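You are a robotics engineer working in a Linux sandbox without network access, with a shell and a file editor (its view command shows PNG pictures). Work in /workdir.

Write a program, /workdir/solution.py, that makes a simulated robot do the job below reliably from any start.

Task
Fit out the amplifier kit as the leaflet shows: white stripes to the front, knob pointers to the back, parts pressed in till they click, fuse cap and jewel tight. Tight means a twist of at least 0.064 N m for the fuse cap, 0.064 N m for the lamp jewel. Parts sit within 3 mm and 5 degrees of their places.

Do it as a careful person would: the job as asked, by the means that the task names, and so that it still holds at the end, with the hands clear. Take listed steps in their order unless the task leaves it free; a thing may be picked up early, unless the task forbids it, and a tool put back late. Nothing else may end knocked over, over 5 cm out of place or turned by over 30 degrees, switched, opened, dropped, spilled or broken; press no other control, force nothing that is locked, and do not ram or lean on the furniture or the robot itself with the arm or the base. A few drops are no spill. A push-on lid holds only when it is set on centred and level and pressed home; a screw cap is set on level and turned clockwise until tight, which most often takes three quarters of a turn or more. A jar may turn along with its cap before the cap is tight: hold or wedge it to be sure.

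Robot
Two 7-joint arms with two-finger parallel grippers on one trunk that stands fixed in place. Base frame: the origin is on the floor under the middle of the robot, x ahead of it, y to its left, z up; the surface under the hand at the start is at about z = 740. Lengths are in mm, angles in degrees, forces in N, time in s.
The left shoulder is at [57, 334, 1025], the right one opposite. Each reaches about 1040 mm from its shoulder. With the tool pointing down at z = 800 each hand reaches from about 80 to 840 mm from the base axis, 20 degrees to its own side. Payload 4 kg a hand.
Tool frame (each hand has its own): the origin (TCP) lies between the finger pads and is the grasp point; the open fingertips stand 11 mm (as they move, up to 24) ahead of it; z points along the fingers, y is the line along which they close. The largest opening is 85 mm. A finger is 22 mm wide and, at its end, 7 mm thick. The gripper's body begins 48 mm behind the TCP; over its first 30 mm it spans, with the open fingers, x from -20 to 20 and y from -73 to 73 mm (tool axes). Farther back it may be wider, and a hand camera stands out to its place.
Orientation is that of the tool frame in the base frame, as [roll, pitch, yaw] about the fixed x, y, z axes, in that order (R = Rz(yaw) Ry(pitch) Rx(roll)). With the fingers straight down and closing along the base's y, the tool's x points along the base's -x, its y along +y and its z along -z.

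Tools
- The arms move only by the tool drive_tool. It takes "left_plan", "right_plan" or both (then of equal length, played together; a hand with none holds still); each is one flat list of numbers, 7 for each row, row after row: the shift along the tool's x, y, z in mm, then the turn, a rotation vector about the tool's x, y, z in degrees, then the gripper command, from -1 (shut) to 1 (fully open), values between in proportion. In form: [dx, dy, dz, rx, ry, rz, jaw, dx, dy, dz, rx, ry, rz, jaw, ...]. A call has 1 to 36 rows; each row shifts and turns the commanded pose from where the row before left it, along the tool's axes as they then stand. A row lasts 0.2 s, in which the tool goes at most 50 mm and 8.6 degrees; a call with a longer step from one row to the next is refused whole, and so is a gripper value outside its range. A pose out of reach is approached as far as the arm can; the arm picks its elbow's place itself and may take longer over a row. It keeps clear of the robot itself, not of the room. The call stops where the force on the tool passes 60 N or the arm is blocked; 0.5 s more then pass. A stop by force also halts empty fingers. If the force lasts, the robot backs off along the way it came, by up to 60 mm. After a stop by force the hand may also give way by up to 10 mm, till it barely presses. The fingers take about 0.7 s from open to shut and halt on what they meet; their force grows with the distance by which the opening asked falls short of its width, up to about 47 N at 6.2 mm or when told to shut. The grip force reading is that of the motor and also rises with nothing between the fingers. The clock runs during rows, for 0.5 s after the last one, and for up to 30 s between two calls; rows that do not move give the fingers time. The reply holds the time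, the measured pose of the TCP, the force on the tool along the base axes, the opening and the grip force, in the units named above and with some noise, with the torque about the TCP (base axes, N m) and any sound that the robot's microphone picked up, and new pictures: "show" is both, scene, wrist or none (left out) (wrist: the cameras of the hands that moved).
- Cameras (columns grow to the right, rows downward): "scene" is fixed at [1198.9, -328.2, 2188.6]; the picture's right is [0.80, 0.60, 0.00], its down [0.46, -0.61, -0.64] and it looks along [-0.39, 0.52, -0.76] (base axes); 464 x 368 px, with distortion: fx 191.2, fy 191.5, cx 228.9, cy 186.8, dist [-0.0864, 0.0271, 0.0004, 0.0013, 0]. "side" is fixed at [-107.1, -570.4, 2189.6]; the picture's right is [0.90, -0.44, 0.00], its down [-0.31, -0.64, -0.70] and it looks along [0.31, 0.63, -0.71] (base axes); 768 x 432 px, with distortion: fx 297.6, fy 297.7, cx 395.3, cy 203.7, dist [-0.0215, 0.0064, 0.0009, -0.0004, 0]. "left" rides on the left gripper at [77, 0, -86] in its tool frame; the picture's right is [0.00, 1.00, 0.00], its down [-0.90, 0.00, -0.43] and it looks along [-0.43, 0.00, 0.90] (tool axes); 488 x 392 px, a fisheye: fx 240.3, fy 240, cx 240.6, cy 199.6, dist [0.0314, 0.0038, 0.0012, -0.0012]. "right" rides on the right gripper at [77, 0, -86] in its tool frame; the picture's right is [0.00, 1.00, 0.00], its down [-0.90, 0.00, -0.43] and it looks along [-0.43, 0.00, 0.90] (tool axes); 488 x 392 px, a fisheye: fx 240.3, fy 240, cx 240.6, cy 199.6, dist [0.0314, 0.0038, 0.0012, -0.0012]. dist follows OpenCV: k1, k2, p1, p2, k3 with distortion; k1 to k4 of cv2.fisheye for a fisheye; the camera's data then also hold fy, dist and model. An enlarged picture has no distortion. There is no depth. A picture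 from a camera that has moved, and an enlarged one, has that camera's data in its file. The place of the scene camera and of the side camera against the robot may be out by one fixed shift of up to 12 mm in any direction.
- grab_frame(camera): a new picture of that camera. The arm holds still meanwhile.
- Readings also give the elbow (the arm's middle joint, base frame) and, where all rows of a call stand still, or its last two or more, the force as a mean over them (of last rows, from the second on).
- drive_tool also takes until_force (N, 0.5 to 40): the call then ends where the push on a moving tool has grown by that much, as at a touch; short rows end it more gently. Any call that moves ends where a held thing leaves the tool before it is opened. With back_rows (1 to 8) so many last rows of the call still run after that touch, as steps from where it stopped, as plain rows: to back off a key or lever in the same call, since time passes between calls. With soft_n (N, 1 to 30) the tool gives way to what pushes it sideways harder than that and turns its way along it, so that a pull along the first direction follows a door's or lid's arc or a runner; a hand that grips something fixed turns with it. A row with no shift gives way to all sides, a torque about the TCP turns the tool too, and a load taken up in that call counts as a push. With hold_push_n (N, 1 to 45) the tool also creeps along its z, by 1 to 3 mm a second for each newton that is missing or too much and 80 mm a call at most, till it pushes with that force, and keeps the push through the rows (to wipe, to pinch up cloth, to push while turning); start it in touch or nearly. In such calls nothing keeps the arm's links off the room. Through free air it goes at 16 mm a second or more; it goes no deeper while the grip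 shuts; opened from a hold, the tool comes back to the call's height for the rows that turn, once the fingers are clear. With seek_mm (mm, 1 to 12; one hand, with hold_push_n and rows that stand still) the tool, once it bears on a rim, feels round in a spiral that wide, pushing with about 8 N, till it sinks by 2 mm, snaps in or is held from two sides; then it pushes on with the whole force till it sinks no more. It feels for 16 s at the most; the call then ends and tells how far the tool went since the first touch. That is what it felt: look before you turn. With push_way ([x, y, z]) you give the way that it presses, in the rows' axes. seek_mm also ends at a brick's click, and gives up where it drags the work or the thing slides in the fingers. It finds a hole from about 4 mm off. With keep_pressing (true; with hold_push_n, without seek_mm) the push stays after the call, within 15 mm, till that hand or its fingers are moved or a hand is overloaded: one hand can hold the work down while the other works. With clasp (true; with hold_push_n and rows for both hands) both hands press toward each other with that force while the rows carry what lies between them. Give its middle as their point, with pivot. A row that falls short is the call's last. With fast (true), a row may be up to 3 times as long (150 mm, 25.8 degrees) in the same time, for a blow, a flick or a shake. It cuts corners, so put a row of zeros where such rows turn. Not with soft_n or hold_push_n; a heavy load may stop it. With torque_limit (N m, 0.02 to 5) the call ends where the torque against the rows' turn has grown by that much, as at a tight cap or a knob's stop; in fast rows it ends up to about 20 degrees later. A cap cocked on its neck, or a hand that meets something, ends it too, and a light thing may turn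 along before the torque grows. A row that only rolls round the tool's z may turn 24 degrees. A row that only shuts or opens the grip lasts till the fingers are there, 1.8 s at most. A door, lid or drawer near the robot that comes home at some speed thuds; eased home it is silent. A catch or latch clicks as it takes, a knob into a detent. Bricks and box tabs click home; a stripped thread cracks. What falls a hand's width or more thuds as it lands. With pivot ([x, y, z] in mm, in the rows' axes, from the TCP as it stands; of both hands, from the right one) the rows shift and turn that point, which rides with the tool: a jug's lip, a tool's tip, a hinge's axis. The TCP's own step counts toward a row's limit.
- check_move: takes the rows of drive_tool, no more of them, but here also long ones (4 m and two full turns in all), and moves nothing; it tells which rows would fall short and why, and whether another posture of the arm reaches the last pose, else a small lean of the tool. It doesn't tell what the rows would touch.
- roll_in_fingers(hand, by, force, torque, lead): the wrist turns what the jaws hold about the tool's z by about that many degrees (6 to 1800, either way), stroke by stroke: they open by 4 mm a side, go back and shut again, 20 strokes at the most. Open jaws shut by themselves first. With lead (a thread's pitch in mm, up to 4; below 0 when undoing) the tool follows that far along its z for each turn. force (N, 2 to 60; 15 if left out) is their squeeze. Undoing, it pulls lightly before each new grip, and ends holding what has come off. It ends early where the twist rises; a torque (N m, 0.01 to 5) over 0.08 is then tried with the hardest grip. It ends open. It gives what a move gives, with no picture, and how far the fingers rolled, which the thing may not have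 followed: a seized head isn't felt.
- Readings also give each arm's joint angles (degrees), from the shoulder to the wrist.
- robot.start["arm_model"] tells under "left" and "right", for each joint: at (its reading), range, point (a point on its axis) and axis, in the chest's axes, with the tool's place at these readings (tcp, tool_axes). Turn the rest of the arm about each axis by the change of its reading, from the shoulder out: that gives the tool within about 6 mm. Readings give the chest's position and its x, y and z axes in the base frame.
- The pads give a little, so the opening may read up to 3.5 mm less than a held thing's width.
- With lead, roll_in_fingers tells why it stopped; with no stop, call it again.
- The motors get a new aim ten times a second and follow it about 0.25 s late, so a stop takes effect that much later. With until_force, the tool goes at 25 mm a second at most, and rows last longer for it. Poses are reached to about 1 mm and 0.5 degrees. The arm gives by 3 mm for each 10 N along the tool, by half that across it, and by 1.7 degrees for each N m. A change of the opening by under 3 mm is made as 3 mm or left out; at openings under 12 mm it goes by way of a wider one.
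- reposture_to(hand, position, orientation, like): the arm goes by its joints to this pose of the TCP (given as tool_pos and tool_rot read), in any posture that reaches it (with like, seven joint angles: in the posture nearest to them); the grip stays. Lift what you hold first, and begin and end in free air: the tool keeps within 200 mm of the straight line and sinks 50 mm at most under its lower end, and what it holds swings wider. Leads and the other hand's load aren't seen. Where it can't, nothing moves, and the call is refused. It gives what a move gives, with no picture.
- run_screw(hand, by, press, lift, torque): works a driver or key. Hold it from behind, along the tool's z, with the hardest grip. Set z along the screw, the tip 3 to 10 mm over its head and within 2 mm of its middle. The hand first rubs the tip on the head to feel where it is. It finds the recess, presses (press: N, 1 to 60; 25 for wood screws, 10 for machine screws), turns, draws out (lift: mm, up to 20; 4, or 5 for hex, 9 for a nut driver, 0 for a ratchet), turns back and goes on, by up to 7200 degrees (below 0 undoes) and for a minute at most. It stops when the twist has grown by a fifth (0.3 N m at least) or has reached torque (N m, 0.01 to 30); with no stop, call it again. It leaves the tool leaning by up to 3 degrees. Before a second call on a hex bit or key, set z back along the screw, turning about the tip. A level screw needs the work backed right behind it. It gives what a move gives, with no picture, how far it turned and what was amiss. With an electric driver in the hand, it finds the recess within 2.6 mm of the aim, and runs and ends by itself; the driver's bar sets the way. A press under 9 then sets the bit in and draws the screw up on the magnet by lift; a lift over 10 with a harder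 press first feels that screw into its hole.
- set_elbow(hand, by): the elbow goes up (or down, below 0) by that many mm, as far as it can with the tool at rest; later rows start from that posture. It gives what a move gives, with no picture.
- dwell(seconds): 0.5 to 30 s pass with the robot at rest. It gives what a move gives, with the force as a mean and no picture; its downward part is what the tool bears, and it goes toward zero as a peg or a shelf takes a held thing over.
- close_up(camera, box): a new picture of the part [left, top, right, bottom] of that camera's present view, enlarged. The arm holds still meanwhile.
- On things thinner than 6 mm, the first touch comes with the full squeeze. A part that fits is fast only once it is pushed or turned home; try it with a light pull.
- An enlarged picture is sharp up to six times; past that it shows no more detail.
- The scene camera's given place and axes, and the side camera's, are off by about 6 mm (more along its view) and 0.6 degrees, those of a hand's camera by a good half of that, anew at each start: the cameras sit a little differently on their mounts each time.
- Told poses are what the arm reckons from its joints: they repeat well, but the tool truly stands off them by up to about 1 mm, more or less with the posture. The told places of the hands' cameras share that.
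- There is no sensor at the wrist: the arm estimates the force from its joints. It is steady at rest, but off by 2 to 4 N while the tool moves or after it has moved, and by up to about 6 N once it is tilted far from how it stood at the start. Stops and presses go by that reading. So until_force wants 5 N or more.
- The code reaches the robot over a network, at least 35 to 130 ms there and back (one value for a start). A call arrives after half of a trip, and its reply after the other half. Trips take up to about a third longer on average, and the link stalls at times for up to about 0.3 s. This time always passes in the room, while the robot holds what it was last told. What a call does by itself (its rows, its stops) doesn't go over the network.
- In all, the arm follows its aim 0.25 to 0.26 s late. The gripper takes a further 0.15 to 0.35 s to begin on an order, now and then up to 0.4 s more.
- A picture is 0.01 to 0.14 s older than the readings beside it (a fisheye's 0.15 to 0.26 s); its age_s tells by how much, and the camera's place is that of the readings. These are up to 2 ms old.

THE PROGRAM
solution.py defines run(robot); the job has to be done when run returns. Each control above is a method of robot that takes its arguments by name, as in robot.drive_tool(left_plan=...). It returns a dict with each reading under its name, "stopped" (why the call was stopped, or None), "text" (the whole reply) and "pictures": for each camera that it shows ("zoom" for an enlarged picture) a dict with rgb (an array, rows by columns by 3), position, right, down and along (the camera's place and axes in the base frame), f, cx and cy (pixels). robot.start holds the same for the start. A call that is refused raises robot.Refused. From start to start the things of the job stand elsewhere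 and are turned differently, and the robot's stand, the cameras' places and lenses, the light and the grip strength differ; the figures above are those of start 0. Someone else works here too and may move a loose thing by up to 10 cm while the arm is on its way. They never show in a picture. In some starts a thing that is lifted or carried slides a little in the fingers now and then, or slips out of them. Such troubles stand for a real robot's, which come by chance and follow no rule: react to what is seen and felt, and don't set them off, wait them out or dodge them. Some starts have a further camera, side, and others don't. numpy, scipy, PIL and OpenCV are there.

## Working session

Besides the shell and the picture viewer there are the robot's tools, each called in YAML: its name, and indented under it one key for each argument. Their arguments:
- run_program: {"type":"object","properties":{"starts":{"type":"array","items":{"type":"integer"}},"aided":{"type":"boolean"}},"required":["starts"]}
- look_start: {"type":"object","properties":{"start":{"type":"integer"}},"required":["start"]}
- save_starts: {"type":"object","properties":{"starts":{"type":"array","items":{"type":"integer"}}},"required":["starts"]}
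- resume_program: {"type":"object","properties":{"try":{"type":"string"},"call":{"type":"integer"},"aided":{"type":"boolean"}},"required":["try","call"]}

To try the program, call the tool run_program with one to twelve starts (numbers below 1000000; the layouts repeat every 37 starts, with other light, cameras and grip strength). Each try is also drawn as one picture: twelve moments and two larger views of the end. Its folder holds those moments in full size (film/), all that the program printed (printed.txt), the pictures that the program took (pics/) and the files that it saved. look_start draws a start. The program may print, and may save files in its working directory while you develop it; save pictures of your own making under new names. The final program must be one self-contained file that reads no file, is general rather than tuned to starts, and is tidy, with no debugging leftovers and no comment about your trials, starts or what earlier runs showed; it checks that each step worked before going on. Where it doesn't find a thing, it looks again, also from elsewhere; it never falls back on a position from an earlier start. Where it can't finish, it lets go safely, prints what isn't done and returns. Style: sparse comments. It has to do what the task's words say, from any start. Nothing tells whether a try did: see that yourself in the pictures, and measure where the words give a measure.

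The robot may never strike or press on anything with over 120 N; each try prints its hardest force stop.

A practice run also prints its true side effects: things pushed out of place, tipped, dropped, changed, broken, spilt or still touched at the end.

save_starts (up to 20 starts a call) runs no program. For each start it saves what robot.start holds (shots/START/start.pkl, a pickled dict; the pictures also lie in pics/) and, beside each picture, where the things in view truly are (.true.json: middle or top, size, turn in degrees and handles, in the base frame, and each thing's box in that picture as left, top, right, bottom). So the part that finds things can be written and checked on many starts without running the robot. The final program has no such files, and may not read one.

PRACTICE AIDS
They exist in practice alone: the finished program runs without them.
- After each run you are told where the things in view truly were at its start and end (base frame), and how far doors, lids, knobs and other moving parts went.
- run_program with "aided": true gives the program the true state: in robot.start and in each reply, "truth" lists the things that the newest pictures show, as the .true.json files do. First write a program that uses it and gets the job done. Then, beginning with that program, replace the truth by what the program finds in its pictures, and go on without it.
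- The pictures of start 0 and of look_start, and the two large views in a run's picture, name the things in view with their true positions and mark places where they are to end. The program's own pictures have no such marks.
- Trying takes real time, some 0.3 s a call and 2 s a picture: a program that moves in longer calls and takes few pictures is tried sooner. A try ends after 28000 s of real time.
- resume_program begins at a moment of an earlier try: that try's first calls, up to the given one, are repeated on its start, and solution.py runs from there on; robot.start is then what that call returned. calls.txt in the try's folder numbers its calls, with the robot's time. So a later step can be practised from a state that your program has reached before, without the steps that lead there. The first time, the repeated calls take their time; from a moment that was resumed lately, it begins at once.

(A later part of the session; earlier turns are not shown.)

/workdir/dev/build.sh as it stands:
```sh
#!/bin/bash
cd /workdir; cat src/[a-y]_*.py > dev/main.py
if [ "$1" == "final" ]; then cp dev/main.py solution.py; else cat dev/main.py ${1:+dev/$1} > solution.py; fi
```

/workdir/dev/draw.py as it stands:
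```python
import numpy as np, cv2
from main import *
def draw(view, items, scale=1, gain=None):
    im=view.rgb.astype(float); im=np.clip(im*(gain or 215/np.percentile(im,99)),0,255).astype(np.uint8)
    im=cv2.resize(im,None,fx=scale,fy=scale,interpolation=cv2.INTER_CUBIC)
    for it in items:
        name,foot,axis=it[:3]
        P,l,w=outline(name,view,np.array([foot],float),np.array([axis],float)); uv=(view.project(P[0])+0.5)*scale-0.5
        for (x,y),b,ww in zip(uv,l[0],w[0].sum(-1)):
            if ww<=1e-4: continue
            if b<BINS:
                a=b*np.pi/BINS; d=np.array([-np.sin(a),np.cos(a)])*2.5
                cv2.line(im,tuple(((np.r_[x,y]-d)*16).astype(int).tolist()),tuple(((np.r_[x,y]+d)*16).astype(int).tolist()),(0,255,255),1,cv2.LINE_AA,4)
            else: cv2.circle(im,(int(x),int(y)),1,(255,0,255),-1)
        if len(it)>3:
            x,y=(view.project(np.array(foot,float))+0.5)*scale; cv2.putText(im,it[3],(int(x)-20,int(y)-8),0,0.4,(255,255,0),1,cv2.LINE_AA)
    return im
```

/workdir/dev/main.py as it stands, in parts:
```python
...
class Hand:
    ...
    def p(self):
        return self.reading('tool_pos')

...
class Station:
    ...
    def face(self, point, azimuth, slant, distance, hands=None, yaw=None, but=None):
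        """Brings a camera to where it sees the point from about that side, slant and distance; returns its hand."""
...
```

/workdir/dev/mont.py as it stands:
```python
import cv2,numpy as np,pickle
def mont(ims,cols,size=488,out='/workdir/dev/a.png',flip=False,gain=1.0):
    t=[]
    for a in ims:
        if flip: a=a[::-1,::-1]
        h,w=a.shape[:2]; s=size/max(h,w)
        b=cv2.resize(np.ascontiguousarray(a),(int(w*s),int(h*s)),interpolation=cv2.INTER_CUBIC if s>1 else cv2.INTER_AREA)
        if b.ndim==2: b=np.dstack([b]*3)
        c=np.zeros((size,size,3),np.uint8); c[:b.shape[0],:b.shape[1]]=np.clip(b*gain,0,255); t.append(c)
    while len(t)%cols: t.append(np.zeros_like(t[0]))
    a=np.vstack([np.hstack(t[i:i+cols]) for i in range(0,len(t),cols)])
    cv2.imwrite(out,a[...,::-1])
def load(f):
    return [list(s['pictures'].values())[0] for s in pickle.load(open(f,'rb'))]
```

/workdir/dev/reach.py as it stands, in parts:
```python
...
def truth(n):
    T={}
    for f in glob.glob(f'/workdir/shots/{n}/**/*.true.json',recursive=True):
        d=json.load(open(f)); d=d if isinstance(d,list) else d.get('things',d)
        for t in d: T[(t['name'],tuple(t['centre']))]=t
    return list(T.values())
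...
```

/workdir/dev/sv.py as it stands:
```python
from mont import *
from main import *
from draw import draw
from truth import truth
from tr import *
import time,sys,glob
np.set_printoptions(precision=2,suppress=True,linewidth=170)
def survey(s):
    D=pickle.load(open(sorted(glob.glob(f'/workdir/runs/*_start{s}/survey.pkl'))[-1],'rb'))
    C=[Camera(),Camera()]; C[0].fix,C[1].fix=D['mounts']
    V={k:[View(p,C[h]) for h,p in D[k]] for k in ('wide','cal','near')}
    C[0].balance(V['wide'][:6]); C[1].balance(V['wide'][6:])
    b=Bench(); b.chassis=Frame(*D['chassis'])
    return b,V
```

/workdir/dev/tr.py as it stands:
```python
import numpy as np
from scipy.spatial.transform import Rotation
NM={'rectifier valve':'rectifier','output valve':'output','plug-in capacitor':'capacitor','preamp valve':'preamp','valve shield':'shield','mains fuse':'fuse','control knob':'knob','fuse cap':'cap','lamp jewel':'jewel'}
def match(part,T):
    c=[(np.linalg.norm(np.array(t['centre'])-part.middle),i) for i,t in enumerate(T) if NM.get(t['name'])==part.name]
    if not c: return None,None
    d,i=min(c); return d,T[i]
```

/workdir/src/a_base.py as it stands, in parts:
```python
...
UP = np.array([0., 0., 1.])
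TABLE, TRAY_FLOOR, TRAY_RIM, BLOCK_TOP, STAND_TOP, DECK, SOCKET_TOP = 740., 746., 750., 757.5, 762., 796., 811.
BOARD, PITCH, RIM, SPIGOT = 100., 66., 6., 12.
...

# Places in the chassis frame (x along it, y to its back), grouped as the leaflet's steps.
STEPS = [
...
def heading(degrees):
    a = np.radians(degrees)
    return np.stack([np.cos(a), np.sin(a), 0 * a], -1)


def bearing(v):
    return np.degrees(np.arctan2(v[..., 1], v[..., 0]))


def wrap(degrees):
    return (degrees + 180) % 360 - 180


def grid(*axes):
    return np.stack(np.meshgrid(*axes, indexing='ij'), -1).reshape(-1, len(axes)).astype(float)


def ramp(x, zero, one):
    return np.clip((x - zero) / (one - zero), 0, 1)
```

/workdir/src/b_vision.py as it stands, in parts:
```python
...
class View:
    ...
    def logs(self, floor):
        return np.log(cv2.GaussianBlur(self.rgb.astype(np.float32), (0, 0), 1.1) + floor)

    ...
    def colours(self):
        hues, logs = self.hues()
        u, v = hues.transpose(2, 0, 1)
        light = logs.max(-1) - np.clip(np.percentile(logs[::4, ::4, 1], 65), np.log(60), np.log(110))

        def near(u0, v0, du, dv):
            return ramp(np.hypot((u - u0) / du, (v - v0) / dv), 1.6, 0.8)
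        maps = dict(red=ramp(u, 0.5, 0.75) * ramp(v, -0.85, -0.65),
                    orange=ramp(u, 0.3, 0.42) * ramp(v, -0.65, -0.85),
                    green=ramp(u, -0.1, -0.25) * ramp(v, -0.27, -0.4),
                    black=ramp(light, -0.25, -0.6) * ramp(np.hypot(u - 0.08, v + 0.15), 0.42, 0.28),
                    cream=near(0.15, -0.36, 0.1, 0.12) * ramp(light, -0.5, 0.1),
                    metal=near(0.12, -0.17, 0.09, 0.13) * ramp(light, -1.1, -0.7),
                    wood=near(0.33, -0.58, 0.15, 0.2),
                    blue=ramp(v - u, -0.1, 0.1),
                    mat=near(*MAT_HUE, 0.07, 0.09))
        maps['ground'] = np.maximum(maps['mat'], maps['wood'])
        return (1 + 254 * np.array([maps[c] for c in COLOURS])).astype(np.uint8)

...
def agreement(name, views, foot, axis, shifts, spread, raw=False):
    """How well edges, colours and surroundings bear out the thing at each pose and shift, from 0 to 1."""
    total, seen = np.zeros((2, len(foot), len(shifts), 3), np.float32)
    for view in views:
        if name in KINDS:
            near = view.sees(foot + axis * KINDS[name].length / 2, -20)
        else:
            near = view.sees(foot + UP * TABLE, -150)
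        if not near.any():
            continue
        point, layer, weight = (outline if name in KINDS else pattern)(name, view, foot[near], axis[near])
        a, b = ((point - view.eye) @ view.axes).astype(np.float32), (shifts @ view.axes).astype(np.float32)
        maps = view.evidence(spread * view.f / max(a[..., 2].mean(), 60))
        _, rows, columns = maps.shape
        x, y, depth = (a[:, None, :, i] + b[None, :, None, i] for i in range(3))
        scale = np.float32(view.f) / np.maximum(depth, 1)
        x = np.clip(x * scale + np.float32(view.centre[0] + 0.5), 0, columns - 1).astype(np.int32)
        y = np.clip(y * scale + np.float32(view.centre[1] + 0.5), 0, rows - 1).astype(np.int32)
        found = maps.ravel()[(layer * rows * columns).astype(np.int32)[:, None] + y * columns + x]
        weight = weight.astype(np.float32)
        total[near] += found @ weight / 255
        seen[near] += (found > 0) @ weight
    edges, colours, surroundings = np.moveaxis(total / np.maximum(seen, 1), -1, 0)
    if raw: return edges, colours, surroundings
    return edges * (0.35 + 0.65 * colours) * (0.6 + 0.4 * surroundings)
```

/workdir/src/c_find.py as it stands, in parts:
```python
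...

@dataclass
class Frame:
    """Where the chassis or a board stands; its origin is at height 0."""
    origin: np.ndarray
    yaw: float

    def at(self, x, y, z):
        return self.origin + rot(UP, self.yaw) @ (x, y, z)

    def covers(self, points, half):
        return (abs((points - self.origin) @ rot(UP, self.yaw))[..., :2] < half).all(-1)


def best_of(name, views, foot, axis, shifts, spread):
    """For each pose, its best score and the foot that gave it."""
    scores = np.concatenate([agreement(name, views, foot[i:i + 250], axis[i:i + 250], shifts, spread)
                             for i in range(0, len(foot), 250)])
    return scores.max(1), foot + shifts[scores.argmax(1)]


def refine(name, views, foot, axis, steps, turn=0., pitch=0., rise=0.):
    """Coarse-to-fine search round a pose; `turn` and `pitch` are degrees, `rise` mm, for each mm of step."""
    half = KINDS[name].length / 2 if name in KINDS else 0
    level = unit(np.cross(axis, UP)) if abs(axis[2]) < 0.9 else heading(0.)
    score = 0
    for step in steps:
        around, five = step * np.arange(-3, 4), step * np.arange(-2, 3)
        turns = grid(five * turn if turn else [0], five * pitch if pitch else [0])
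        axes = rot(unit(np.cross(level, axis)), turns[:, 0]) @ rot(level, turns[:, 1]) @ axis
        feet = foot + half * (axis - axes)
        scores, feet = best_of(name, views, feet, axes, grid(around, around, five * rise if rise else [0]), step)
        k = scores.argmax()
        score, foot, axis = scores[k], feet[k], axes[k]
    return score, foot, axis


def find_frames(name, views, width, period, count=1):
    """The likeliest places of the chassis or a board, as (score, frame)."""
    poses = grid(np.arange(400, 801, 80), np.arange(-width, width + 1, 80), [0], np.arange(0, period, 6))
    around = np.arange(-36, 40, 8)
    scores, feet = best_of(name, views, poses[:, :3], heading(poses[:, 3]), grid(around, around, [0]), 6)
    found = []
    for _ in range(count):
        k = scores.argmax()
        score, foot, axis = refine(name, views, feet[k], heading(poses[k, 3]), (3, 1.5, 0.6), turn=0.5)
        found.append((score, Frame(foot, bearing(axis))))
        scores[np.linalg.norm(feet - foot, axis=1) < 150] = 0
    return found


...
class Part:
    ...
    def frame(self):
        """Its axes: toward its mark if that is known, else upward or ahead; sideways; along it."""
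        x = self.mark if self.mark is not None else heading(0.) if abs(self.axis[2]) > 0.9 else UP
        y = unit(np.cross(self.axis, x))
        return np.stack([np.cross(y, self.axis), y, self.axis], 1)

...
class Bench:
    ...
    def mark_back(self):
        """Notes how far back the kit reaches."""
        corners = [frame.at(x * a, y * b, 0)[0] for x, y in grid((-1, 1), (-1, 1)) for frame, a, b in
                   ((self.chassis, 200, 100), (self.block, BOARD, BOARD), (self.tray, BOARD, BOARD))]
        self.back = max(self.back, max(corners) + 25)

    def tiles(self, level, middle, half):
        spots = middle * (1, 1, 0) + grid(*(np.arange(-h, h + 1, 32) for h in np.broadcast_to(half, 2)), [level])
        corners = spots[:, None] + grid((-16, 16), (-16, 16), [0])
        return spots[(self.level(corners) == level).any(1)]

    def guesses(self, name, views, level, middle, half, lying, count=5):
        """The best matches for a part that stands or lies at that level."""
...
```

View /workdir/dev/a.png

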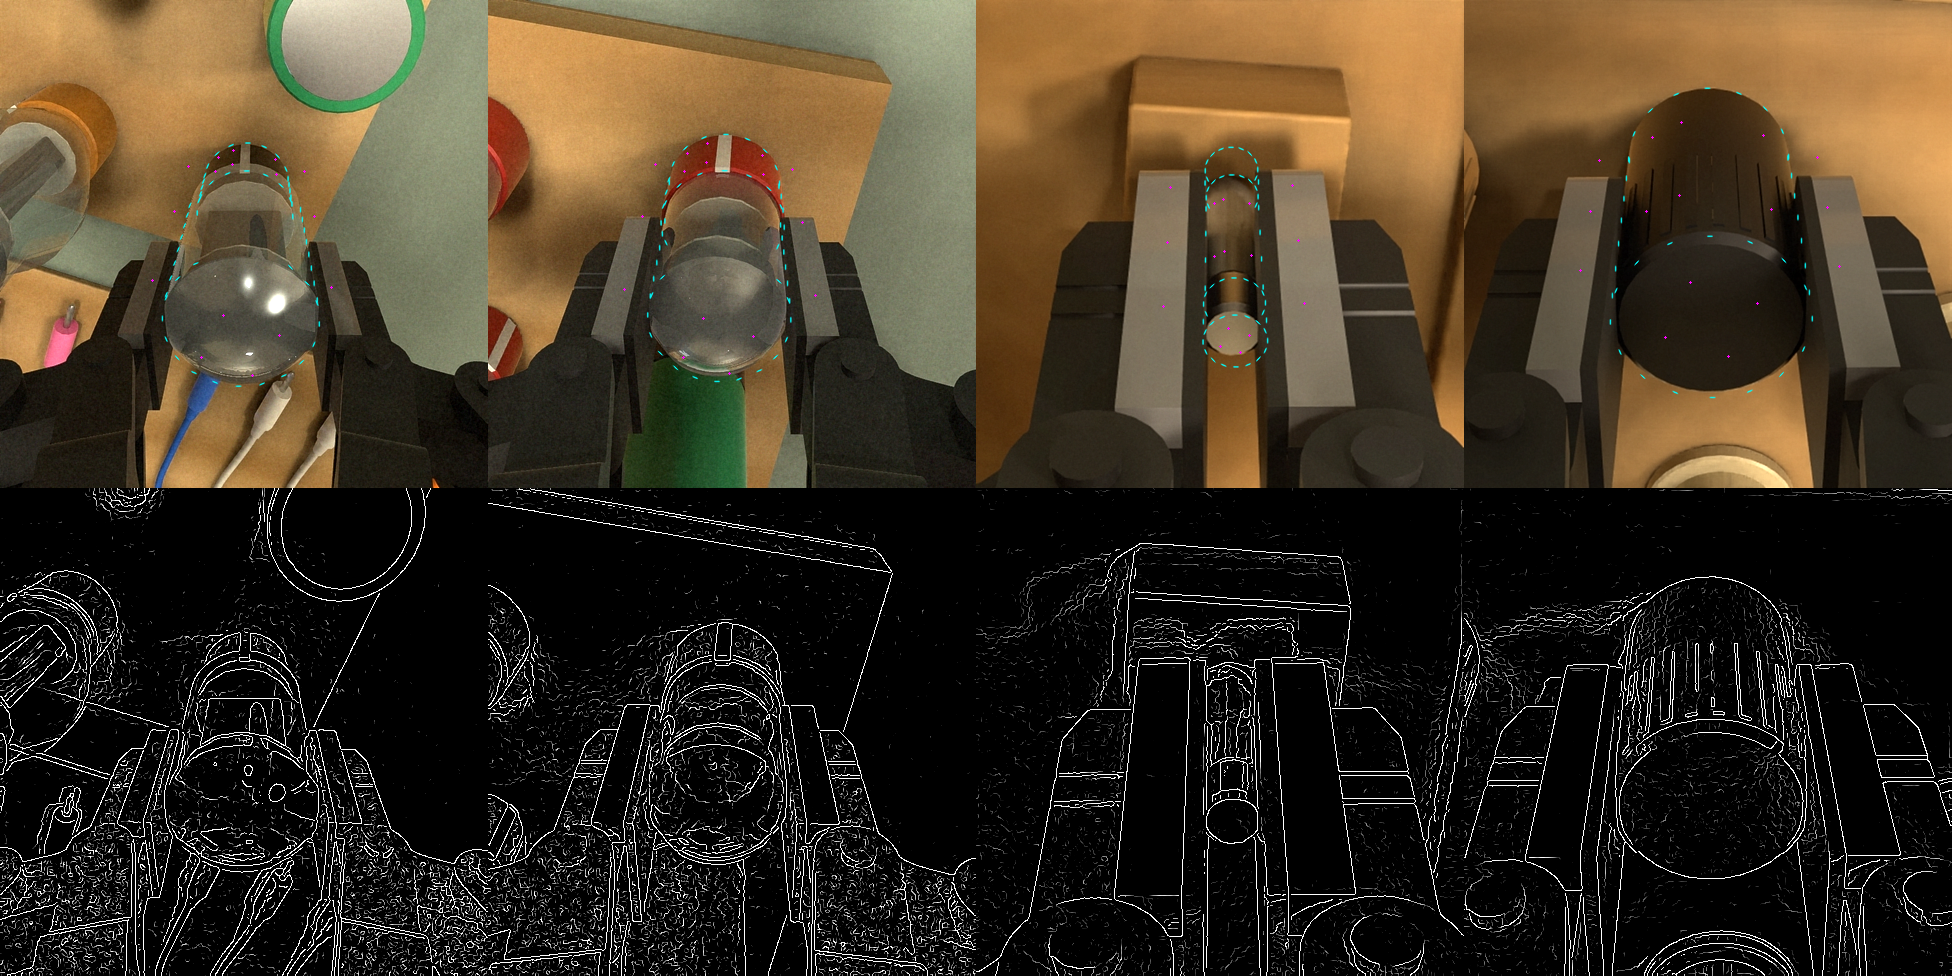

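```bash
cd /workdir && python - <<'E'
s=open('src/a_base.py').read()
a=s.index("@dataclass\nclass Kind"); b=s.index("# Places in the chassis")
s=s[:a]+'''@dataclass
class Kind:
    """A part as a solid of revolution, with heights counted from its lower end."""
    walls: list         # (from height, radius, to height, radius, colour)
    face: tuple         # colour of the top, its dome's height and radius, radius of a ring on it
    clear: float        # how well its outline agrees with a clear picture of it
    grip: tuple         # height at which it is held, its width there, lowest height for a fingertip
    rim: float          # height at which its lower end meets its place
    seat: float         # height of its lower end when home
    count: int = 1
    plug: bool = False
    keyed: bool = False

    @property
    def length(self):
        return self.walls[-1][2] + self.face[1]

    @property
    def radius(self):
        return max(max(w[1], w[3]) for w in self.walls)


KINDS = {
    'rectifier': Kind([(12, 16, 37.5, 16, 'orange'), (37.5, 14.5, 67, 21.5, 'glass'), (67, 21.5, 84, 14.5, 'glass'),
                       (84, 14.5, 94, 14.5, 'glass')],
                      ('metal', 10, 14.2, 0), 0.47, (68, 43, 40), 811, 797.8, 1, True, True),
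    'output': Kind([(12, 16, 37.5, 16, 'black'), (37.5, 18.5, 89, 18.5, 'glass')],
                   ('metal', 9.5, 18, 0), 0.36, (70, 37, 40), 811, 797.8, 2, True, True),
    'capacitor': Kind([(12, 16.5, 24, 16.5, 'black'), (24, 16.5, 74, 16.5, 'green')],
                      ('metal', 0, 0, 13), 0.45, (55, 33, 26), 811, 797.8, 2, True, True),
    'preamp': Kind([(12, 14.5, 31.5, 14.5, 'red'), (31.5, 13.5, 63, 13.5, 'glass')],
                   ('metal', 9, 13, 0), 0.45, (50, 27, 33), 811, 797.8, 4, True, True),
    'shield': Kind([(0, 18.5, 80, 18.5, None)], ('metal', 0, 0, 8), 0.5, (64, 37, 30), 811, 796, 4),
    'fuse': Kind([(0, 3.15, 6, 3.15, None), (6, 3, 26, 3, 'glass'), (26, 3.15, 32, 2.9, None)],
                 ('metal', 0, 0, 0), 0.35, (27, 6.3, 17.5), 812, 796),
    'cap': Kind([(0, 11.5, 35.5, 11.5, 'black')], ('black', 0, 0, 0), 0.45, (27, 23, 12), 812, 799),
    'jewel': Kind([(0, 12, 14, 12, None)], ('red', 6, 9.5, 0), 0.6, (10, 24, 1.5), 803, 799),
    'knob': Kind([(0, 13, 3, 13, 'cream'), (3, 9.7, 18, 9.7, 'cream')],
                 ('cream', 0, 0, 0), 0.55, (13, 19.3, 3.8), 810, 798, 4, keyed=True),
}

'''+s[b:]
open('src/a_base.py','w').write(s)
s=open('src/b_vision.py').read()
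s=s.replace("black=ramp(light, -0.25, -0.6) * ramp(np.hypot(u - 0.08, v + 0.15), 0.42, 0.28)","black=ramp(light, -0.2, -0.55) * ramp(np.hypot(u - 0.12, v + 0.25), 0.48, 0.33)")
s=s.replace("light = logs.max(-1) - np.clip","light = logs[..., 1] - np.clip")
s=s.replace("""from 0 to 1.\"\"\"
    total, seen""","""about 1 for a clear part.\"\"\"
    total, seen""")
s=s.replace("    return edges * (0.35 + 0.65 * colours) * (0.6 + 0.4 * surroundings)","    return edges * (0.35 + 0.65 * colours) * (0.6 + 0.4 * surroundings) / (KINDS[name].clear if name in KINDS else 0.42)")
open('src/b_vision.py','w').write(s)
s=open('src/c_find.py').read()
a=s.index("def find_frames"); b=s.index("FINE = ")
s=s[:a]+'''def refit(name, views, frame, steps=(1, 0.4)):
    score, origin, axis = refine(name, views, frame.origin, heading(frame.yaw), steps, turn=0.5)
    return score, Frame(origin, bearing(axis))


def find_frames(name, views, width, period):
    """The likeliest places of the chassis or a board, as (score, frame), the best first."""
    poses = grid(np.arange(400, 801, 80), np.arange(-width, width + 1, 80), [0], np.arange(0, period, 5))
    around = np.arange(-36, 40, 8)
    scores, feet = best_of(name, views, poses[:, :3], heading(poses[:, 3]), grid(around, around, [0]), 4.5)
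    found = []
    for _ in range(8):
        k = scores.argmax()
        found.append(refit(name, views, Frame(feet[k], poses[k, 3]), (3, 1.5, 0.6)))
        scores[(np.linalg.norm(feet - feet[k], axis=1) < 30) & (abs(wrap(poses[:, 3] - poses[k, 3])) < 90)] = 0
    return sorted(found, key=lambda fit: -fit[0])


def find_boards(views):
    """The valve block and the tray, told apart by the tray's rim, with the lower of their scores."""
    found = find_frames('block', views, 560, 90)
    blocks = [found[0], max(found, key=lambda fit: fit[0] * (np.linalg.norm(fit[1].origin - found[0][1].origin) > 180))]
    trays = [refit('tray', views, frame, (2, 1, 0.5)) for _, frame in blocks]
    k = int(np.argmax([tray[0] - block[0] for tray, block in zip(trays, blocks)]))
    return min(blocks[1 - k][0], trays[k][0]), blocks[1 - k][1], trays[k][1]


'''+s[b:]
a=s.index("    def tiles(self")
s=s[:a]+'''    def guesses(self, name, views, middle, half, lying, count):
        """The best matches for a part that stands or lies within `half` of the middle, on whatever is there."""
        kind = KINDS[name]
        tiles = middle * (1, 1, 0) + grid(*(np.arange(-h, h + 1, 32) for h in np.broadcast_to(half, 2)), [0])
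        tiles = tiles[tiles[:, 0] < self.back + 48]
        levels = self.level(tiles[:, None] + grid((-15, 15), (-15, 15), [0]))
        spots = np.unique((tiles[:, None] + levels[..., None] * UP).reshape(-1, 3), axis=0)
        if not len(spots):
            return []
        axes = heading(np.arange(0., 360, 15)) if lying else UP[None]
        axis, foot = np.tile(axes, (len(spots), 1)), np.repeat(spots, len(axes), 0)
        level = foot[:, 2].copy()
        if lying:
            foot = foot + UP * kind.radius - axis * kind.length / 2
        step = 4 if lying and name != 'fuse' else 2
        around = np.arange(step / 2 - 16, 16, step)
        scores, feet = best_of(name, views, foot, axis, grid(around, around, [0]), 0.55 * step)
        middles = feet + axis * kind.length / 2
        scores[self.level(middles) != level] = 0
        found = []
        while len(found) < count and scores.max() > 0.15:
            k = scores.argmax()
            score, foot, way = refine(name, views, feet[k], axis[k], (1.5, 0.6), turn=3 * lying, pitch=1.5 * lying)
            found.append(Part(name, foot, way, score=score))
            scores[(np.linalg.norm(middles - middles[k], axis=1) < 20) & (axis @ axis[k] > -0.5)] = 0
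        return found

    def in_holes(self, name, views):
        places = self.holes if KINDS[name].plug else [self.stand.at(0, 0, TRAY_FLOOR)] * (name == 'fuse')
        fits = [refine(name, views, place, UP, (0.6, 0.3)) for place in places]
        return [Part(name, foot, UP, score=score) for score, foot, _ in fits]

    def find_stand(self, views):
        """The fuse's little block stands in a corner of the tray."""
        fits = [refit('stand', views, Frame(self.tray.at(x, y, 0), self.tray.yaw), (1.5, 0.5))
                for x, y in PITCH * grid((-1, 1), (-1, 1))]
        self.stand = max(fits, key=lambda fit: fit[0])[1]

    def missing(self):
        return [name for name, kind in KINDS.items() if sum(p.name == name for p in self.parts) < kind.count]

    def admit(self, guesses, least=0.62):
        for part in sorted(guesses, key=lambda p: -p.score):
            if part.score >= least and part.name in self.missing() and not any(map(part.overlaps, self.parts)):
                self.parts.append(part)

    def candidates(self, names, views, middle, half, count):
        found = [part for name in names for part in self.in_holes(name, views)]
        found += [part for name in names for lying in (False, True)
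                  for part in self.guesses(name, views, middle, half, lying, count)]
        return sorted(found, key=lambda part: -part.score)
'''
open('src/c_find.py','w').write(s)
E
dev/build.sh; cd dev; cat > t4.py <<'E'
from sv import *
ims=[]
def show(p,T_):
    d=match(p,T_)[0]
    return f"{p.name[:4]}{'' if p.upright else '_L'}:{p.score:.2f}"+('+' if d is not None and d<6 else '')
for s in map(int,sys.argv[1:]):
    b,V=survey(s); T_=truth(s); t=time.time()
    sc,b.block,b.tray=find_boards(V['wide']); vs=V['near']
    b.block=refit('block',vs,b.block)[1]; b.tray=refit('tray',vs,b.tray)[1]; b.mark_back(); b.find_stand(vs)
    print(s,'boards',round(float(sc),2),'chassis',[round(float(x[0]),2) for x in find_frames('chassis',V['wide'],320,360)[:4]],b.back,round(time.time()-t))
    G=[p for n in KINDS if KINDS[n].plug for p in b.in_holes(n,vs[2:])]+b.candidates([n for n in KINDS if not KINDS[n].plug],vs[:2],b.tray.origin,96,6)
    b.admit(G)
    print('  ',' '.join(show(p,T_) for p in b.parts),round(time.time()-t)); print('   rest',' '.join(show(p,T_)+'*'*any(map(p.overlaps,b.parts)) for p in sorted([g for g in G if g not in b.parts],key=lambda p:-p.score)[:9]))
    if b.missing():
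        G=b.candidates(b.missing(),V['wide']+vs,np.array([600,0,0]),(288,608),5); G=[g for g in G if not any(map(g.overlaps,b.parts))]
        print('   missing',b.missing(),' '.join(show(p,T_) for p in G[:9]),round(time.time()-t))
    ims.append(draw(vs[0],[(p.name,p.foot,p.axis) for p in b.parts if not p.kind.plug]))
mont(ims,4,450)
E
python t4.py 0 3 4 7 16 20 22 23
```

```text
0 boards 0.87 chassis [0.91, 0.67, 0.42, 0.4] 778.3745858150581 8
   fuse:1.45 shie:1.26+ outp:1.23+ shie:1.20+ prea:1.19+ knob:1.17 outp:1.14+ knob:1.07+ jewe:1.07 knob:1.04 capa:1.03+ prea:1.02+ knob:0.99+ rect:0.99+ cap:0.97 prea:0.97+ shie:0.93+ shie:0.86+ 12
   rest fuse:1.45* fuse_L:0.80 fuse_L:0.80 fuse_L:0.78 fuse_L:0.77 fuse_L:0.71 cap_L:0.68 cap_L:0.67 fuse_L:0.66
   missing ['capacitor', 'preamp'] capa:1.34+ prea_L:0.87+ prea_L:0.51 capa_L:0.44 capa_L:0.43 prea:0.35 capa_L:0.31 capa_L:0.29 prea:0.11 44
3 boards 0.97 chassis [1.01, 0.77, 0.46, 0.43] 740.0 9
   fuse:1.41+ cap_L:1.37 shie:1.33+ shie:1.22+ prea:1.15+ knob:1.14 outp:1.07+ knob:1.05 jewe:1.04 shie:1.04+ knob:1.03+ knob:1.01 capa:0.99+ shie:0.97+ prea:0.95+ outp:0.94+ capa:0.93+ rect:0.91+ prea:0.89+ 12
   rest fuse:1.35+* cap_L:1.31* fuse_L:1.02* fuse_L:0.95* fuse_L:0.77 fuse_L:0.76 cap:0.75* fuse_L:0.72 fuse_L:0.70
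   missing ['preamp'] prea_L:0.76+ prea_L:0.49 prea_L:0.48 prea:0.44 prea_L:0.33 prea:0.08 26
4 boards 1.11 chassis [1.05, 0.77, 0.47, 0.43] 740.0 7
   fuse:1.45+ prea:1.29+ shie:1.24+ cap:1.14 knob:1.13 capa:1.13+ shie:1.13+ prea:1.08+ rect:1.06+ outp:1.05+ knob:1.05 capa:1.05+ jewe:1.03 knob:0.98+ knob:0.96 shie:0.95+ prea:0.94+ 11
   rest fuse:1.38+* fuse_L:1.28 fuse_L:0.85 fuse_L:0.79 fuse_L:0.77 fuse_L:0.75 cap_L:0.75 cap_L:0.70 fuse_L:0.70
   missing ['output', 'preamp', 'shield'] outp_L:1.01+ prea_L:0.89+ outp_L:0.70 shie_L:0.66 prea_L:0.64 shie_L:0.63 outp_L:0.62 shie_L:0.61 prea_L:0.60 49
7 boards 0.94 chassis [0.85, 0.64, 0.38, 0.38] 865.2465012993772 8
   fuse:1.52 shie:1.29+ shie:1.28+ prea:1.21+ outp:1.16+ cap:1.16 knob:1.13 knob:1.07+ capa:1.05+ jewe:1.04 rect:1.01+ outp:1.01+ knob:1.00+ capa:0.95+ knob:0.94 prea:0.92+ shie:0.83+ shie_L:0.71+ 11
   rest fuse:1.50* fuse_L:0.83 fuse_L:0.80 fuse_L:0.79 fuse_L:0.76 fuse_L:0.68 shie_L:0.66* knob_L:0.65+* fuse:0.61
   missing ['preamp'] prea_L:0.90+ prea_L:0.67 prea_L:0.58+ prea:0.11 prea:0.09 26
16 boards 0.85 chassis [0.92, 0.69, 0.51, 0.44] 740.0 8
   shie:1.36+ fuse:1.36+ shie:1.32+ prea:1.25+ prea:1.20+ jewe:1.16 knob:1.15 rect:1.14+ knob:1.12 outp:1.11+ outp:1.09+ knob:1.02+ capa:1.02+ shie:1.02+ knob:1.02 prea:1.01+ cap:1.01 capa:1.01+ shie:0.94+ prea:0.89+ 11
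   rest fuse:1.32+* fuse_L:0.79 fuse_L:0.78 fuse_L:0.74 cap_L:0.71* cap_L:0.70* fuse_L:0.65 fuse_L:0.64 knob_L:0.62*
20 boards 0.87 chassis [1.1, 0.84, 0.52, 0.51] 872.450530217453 8
   shie:1.43+ shie:1.36+ shie:1.33+ fuse:1.32+ prea:1.23+ rect:1.18+ cap:1.17 knob:1.14 shie:1.14+ jewe:1.09 knob:1.08 outp:1.05+ knob:1.02 outp:1.00+ capa:1.00+ prea:0.97+ knob:0.97+ capa:0.93+ 11
   rest fuse:1.28+* fuse_L:0.96 fuse_L:0.87 fuse_L:0.85 fuse_L:0.84 fuse_L:0.66 knob_L:0.65* fuse_L:0.64 jewe_L:0.63*
   missing ['preamp'] prea_L:0.93+ prea_L:0.69 prea_L:0.67+ prea:0.34 prea:0.11 prea:0.10 26
22 boards 0.95 chassis [0.96, 0.73, 0.48, 0.44] 842.7712632847579 8
   fuse:1.45+ cap_L:1.44 shie:1.29+ shie:1.27+ shie:1.22+ jewe:1.10 knob:1.10 outp:1.09+ knob:1.07 outp:1.03+ prea:1.02+ shie:1.02+ knob:1.01 rect:0.99+ capa:0.97+ knob:0.94+ capa:0.93+ prea:0.93+ 11
   rest fuse:1.45+* cap_L:1.44* fuse_L:0.79 fuse_L:0.76 fuse_L:0.72* fuse_L:0.71 fuse_L:0.68* cap_L:0.64 fuse_L:0.63*
   missing ['preamp'] prea_L:1.05+ prea_L:1.03+ prea_L:0.65 prea_L:0.64 prea_L:0.48 prea:0.40 prea:0.13 prea:0.07 26
23 boards 1.12 chassis [0.94, 0.69, 0.48, 0.44] 860.3184590726057 8
   cap_L:1.46 prea:1.38+ outp:1.35+ fuse:1.35 shie:1.29+ shie:1.29+ prea:1.19+ knob:1.14 shie:1.13+ knob:1.11+ jewe:1.10 rect:1.09+ shie:1.09+ prea:1.08+ prea:1.04+ capa:1.02+ capa:0.99+ knob:0.98+ knob:0.93 12
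   rest fuse:1.32* cap_L:1.32* fuse_L:1.03 fuse_L:0.87* fuse_L:0.85 fuse_L:0.82 cap:0.74* fuse_L:0.73* fuse_L:0.66
   missing ['output'] outp_L:0.82+ outp_L:0.80 outp_L:0.66 outp:0.56 outp:0.13 28
```

```bash
cd /workdir
for r in 019_start36 021_start36; do sed -n '/^def run/,$p' runs/$r/solution.py; cut -c1-175 runs/$r/printed.txt | sed 's/rpy=\[[^]]*\] //' | tail -32; done
```

```text
def run(robot):
    L, R = setup(robot); A=R
    s=np.array([463,159,811.])
    A.snap(s,50)
    for i in range(5):
        A.st['r']=robot.roll_in_fingers(hand='right',by=360,lead=1.0,torque=0.075); A.log('roll'); print(A.get('joint angles')); A.jaw=A.get('grip_width')/42.5-1
        A.snap(s,50)
roll t=300.0 p=[463.8 159.3 845.2] F=[ 2.3 -0.1  1.6] M=[-0.02  0.27 -0.04] w=22.9 g=55.9 heard: pop fingers rolled: 310.0 strokes: 3 stopped: it ha
[48.5 54.5 -4.1 57.   3.2 68.6 -1.2]
roll t=322.9 p=[464.  159.9 845.6] F=[ 1.9 -0.6  1.7] M=[0.11 0.38 0.07] w=34.9 g=0.0 fingers rolled: 360.0 strokes: 3
[  63.2   56.3   31.    57.9  -26.4   71.8 -164.9]
roll t=355.1 p=[463.7 159.  846.3] F=[ 2.1  0.1 -0.4] M=[-0.08  0.38 -0.11] w=34.9 g=0.0 fingers rolled: 360.0 strokes: 3
[  62.7   56.2   30.3   57.9  -26.2   71.9 -165.1]
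roll t=378.4 p=[463.3 158.9 847.4] F=[ 2.5 -0.2  2.6] M=[ 0.01  0.44 -0.07] w=34.9 g=0.1 fingers rolled: 31.0 strokes: 2 stopped: the twist at the wris
[ 45.6  54.6 -12.2  57.6  11.4  68.5   8.9]
roll t=390.6 p=[463.3 158.8 847.6] F=[ 3.  -2.1  0.8] M=[0.28 0.54 0.  ] w=34.9 g=0.1 fingers rolled: 1.0 strokes: 2 stopped: the twist at the wrist ro
[ 45.8  54.5 -11.8  57.6  11.1  68.5   7.7]
def run(robot):
    L, R = setup(robot); A=R; cy=-90; s=np.array([462,-164.5,805])
    def lg(t): print(t, A.get('wrist_torque')[2], A.st['r'].get('heard') or '', A.st['r']['stopped'] or '', end=' | ')
    tot=1260; z=826.4
    for i in range(8):
        A.grip(33); lg('open'); A.move(np.r_[A.p[:2],z],R_(cy-90+45),still=2); A.grip(0); lg('regrip'); R.snap(s,40)
        for k in range(6):
            A.rows([[0,0,0,0,0,7.5,A.jaw]]*2+[[0]*6+[A.jaw]]*2); tot+=15; lg(tot)
        print(); R.snap(s,40)
open 0.07   | regrip -0.09   | 1275 0.18   | 1290 0.19   | 1305 0.17   | 1320 0.08   | 1335 0.33   | 1350 0.19   | 
open 0.02   | regrip -0.03   | 1365 0.25   | 1380 0.01   | 1395 0.27   | 1410 0.13   | 1425 0.2   | 1440 0.19   | 
open -0.03   | regrip -0.09   | 1455 0.26   | 1470 0.28   | 1485 0.44   | 1500 0.23   | 1515 0.24   | 1530 0.08   | 
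open -0.16   | regrip -0.02   | 1545 0.3   | 1560 0.16   | 1575 0.27   | 1590 0.08   | 1605 0.33   | 1620 0.06   | 
open -0.02   | regrip -0.04   | 1635 0.2   | 1650 0.15   | 1665 0.24   | 1680 0.2   | 1695 0.39   | 1710 0.25   | 
open 0.05   | regrip -0.14   | 1725 0.25   | 1740 0.17   | 1755 0.24   | 1770 0.14   | 1785 0.3   | 1800 0.25   | 
open 0.08   | regrip -0.1   | 1815 0.28   | 1830 0.1   | 1845 0.35   | 1860 0.18   | 1875 0.17   | 1890 0.08   | 
open -0.1   | regrip 0.05   | 1905 0.25   | 1920 0.12   | 1935 0.34   | 1950 0.15   | 1965 0.21   | 1980 0.1   | 
```

```bash
cd /workdir && for r in 020_start36; do sed -n '/^def run/,$p' runs/$r/solution.py; cut -c1-200 runs/$r/printed.txt | sed 's/rpy=\[[^]]*\] //' | tail -30; done; sed -n '/^def run/,$p' runs/023_start16/solution.py | head -20; tail -12 runs/023_start16/printed.txt | cut -c1-220
```

```text
def run(robot):
    L, R = setup(robot); T = robot.start
    C, cy = chassis(T); A=R
    L.go([330,400,1020], R_(180))
    def lg(t): print(t, A.p, A.get('tool_rot')[2], 'F',A.get('wrist_force'),'M',A.get('wrist_torque'), A.st['r'].get('heard'), A.st['r']['stopped'])
    def pick(A,p,yaw,zg,w):
        A.grip(w); A.go([p[0],p[1],950], R_(yaw)); A.move([p[0],p[1],zg], R_(yaw), still=3); A.snap([p[0],p[1],755],60); A.grip(0); A.log('grip'); A.move([p[0],p[1],1000]); return zg
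    f = things(T,'fuse')[0]; F = lambda x,y: np.array(f['centre'])+rot(UP,f['yaw']+90)@[x,y,0]
    pick(R,F(2,-134),180,773,40)
    s=C(162,-70,805); R.go([s[0],s[1],1000], R_(cy-90)); R.move([s[0],s[1],812+27], R_(cy-90), still=3); R.snap(s,60)
    R.by([0,0,-20],step=1,until_force=7); lg('touch'); R.snap(s,60)
    A.rows([[0]*6+[A.jaw]]*6, hold_push_n=8, seek_mm=3); A.log('seek'); R.snap(s,60)
    tot=0; z=A.p[2]
    for i in range(14):
        A.grip(33); A.move(np.r_[A.p[:2],z],R_(cy-90+45),still=2); A.grip(0); lg('regrip')
        for k in range(3):
            A.rows([[0,0,0,0,0,7.5,A.jaw]]*4+[[0]*6+[A.jaw]]*2); tot+=30; lg(tot)
            if A.st['r'].get('heard'): break
        if i%3==0: R.snap(s,60)
        if A.st['r'].get('heard'): break
    R.snap(s,60)
600 [ 461.8 -164.5  826.3] 165.3 F [0.7 1.9 3.2] M [-0.47  0.07  0.09] None None
630 [ 461.7 -164.7  826.2] 135.0 F [ 2.8 -3.1  1.7] M [ 0.04  0.3  -0.04] None None
regrip [ 461.6 -164.1  826.6] -135.1 F [ 1.3 -0.1  1.6] M [0.05 0.22 0.03] None None
660 [ 461.7 -164.2  826.6] -164.8 F [ 2.5 -0.7  4. ] M [ 0.13  0.45 -0.01] None None
690 [ 461.7 -164.5  826.5] 165.0 F [1.5 1.1 1.8] M [-0.13  0.36  0.02] None None
720 [ 461.6 -164.7  826.4] 135.1 F [ 2.6 -1.9  1.3] M [-0.07  0.23  0.01] None None
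regrip [ 461.7 -164.1  826.7] -135.2 F [1.  0.4 1.8] M [-0.07  0.09 -0.13] None None
750 [ 461.8 -164.4  826.6] -165.1 F [-0.1 -0.3  1. ] M [ 0.06 -0.07 -0.11] None None
780 [ 461.8 -164.6  826.5] 164.9 F [1.8 0.7 1.9] M [-0.16  0.26 -0.1 ] None None
810 [ 461.7 -164.9  826.4] 134.8 F [ 2.6 -2.3  1.9] M [-0.11  0.28 -0.11] None None
regrip [ 461.5 -164.2  826.7] -134.9 F [-0.7  1.2  2.3] M [ 0.05  0.07 -0.05] None None
840 [ 461.7 -164.5  826.7] -164.8 F [2.1 2.  1.2] M [-0.3   0.29  0.09] None None
870 [ 461.7 -164.8  826.6] 165.2 F [-0.2  0.4  2.3] M [-0.01  0.06  0.03] None None
900 [ 461.8 -165.1  826.6] 135.1 F [ 2.1 -4.1  2.4] M [ 0.1   0.26 -0.05] None None
regrip [ 461.6 -164.4  826.8] -135.0 F [-0.9  0.1  2.2] M [0.08 0.04 0.04] None None
930 [ 461.6 -164.5  826.7] -164.9 F [-0.5  0.   0.9] M [0.04 0.05 0.01] None None
960 [ 461.7 -164.7  826.6] 165.1 F [1.4 0.  1.3] M [-0.13  0.23  0.04] None None
990 [ 461.5 -164.8  826.5] 135.0 F [ 3.8 -0.4  1.9] M [0.14 0.59 0.02] None None
regrip [ 461.9 -163.9  826.3] -135.1 F [ 1.6 -0.2  2.8] M [ 0.04  0.11 -0.17] None None
1020 [ 462.2 -164.3  826.2] -164.8 F [ 2.4 -1.7  2.4] M [ 0.22  0.34 -0.08] None None
1050 [ 462.  -164.7  826.1] 165.1 F [0.9 0.4 3.2] M [-0.21  0.19  0.06] None None
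1080 [ 461.9 -165.   826.1] 135.2 F [-0.3 -2.7  2.7] M [-0.06 -0.05  0.03] None None
regrip [ 461.5 -164.4  826.6] -135.1 F [-1.  -0.3  3.6] M [ 0.06  0.06 -0.01] None None
1110 [ 461.9 -164.4  826.4] -164.8 F [ 0.7 -0.4  1.9] M [0.05 0.07 0.04] None None
1140 [ 461.4 -164.7  826.1] 165.0 F [0.9 1.2 2.5] M [-0.13  0.25  0.15] None None
1170 [ 461.3 -164.5  826.3] 135.0 F [ 0.2 -1.1  0.9] M [0.02 0.35 0.19] None None
regrip [ 461.5 -164.2  826.5] -135.3 F [-0.8  0.2  0.6] M [ 0.08  0.05 -0.02] None None
1200 [ 461.7 -164.3  826.2] -164.8 F [2.4 0.3 1.6] M [-0.07  0.3   0.08] None None
1230 [ 461.7 -164.6  826. ] 165.0 F [ 1.8 -0.1  2. ] M [0.17 0.3  0.18] None None
1260 [ 461.6 -164.7  826.3] 135.2 F [ 1.8 -1.7  2. ] M [-0.11  0.34  0.2 ] None None
def run(robot):
    L, R = setup(robot)
    def look_from(B, c, az, el, dist):
        d = np.array([np.cos(np.radians(el))*np.cos(np.radians(az)), np.cos(np.radians(el))*np.sin(np.radians(az)), np.sin(np.radians(el))])
        Rb = R_(az, -(90+el+5))
        return c - d*dist - Rb @ [77,0,-86], Rb
    R.go([330,-400,1050], R_(180))
    L.go([600,380,1050], R_(90)); c=L.p+[0,0,50]
    pb,Rb=look_from(R,c,90,0,450); R.go(pb,Rb); R.rows([[0]*6+[1]]*2)
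    for w in (12,36,60,85):
        L.grip(w); r=R.snap(c,330); r['holder']=(L.p,L.R)
    L.go([600,380,1050], R_(180)); L.rows([[0]*6+[1]]*2); r=R.snap(c,330); r['holder']=(L.p,L.R)
    r=R.snap(c+[0,0,100],600); r['holder']=(L.p,L.R)
    pickle.dump(L.st['saves'], open('saves.pkl','wb'))
    for plan in ([0,0,-50,0,0,0,1],[-600,0,0,0,0,0,1],[0,0,0,0,0,170,1,0,0,0,0,0,170,1],[0,0,0,0,0,-170,1,0,0,0,0,0,-170,1]):
        r=robot.check_move(left_plan=plan); print({k:v for k,v in r.items() if k!='text'}, r['text'])
    print(L.get('joint angles'))
{'stopped': None, 'every row is in reach': '', 'truth': [{'name': 'amplifier chassis', 'centre': [546.0, -9.0, 799.0], 'size': [400.0, 200.0, 118.0], 'yaw': -90.0, 'tilt': 0, 'foot_top_z': [740.0, 858.0]}, {'name': 'main
{'stopped': None, 'left hand would fall short': 'row 1 (row 1: joint 7 at its end (1 is at the shoulder); short by 495.0 mm and 0.0 degrees; no clear posture reaches the last pose from here)', 'truth': [{'name': 'amplifi
{'stopped': None, 'left hand would fall short': 'row 1, 2 (row 1: joint 6, 7 at its end (1 is at the shoulder); short by 2.0 mm and 139.0 degrees; another posture of the arm reaches the last pose)', 'truth': [{'name': 'a
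{'stopped': None, 'every row is in reach': '', 'truth': [{'name': 'amplifier chassis', 'centre': [546.0, -9.0, 799.0], 'size': [400.0, 200.0, 118.0], 'yaw': -90.0, 'tilt': 0, 'foot_top_z': [740.0, 858.0]}, {'name': 'main
[-31.3  45.8 -65.5  58.9  41.   96.2 159.8]
```

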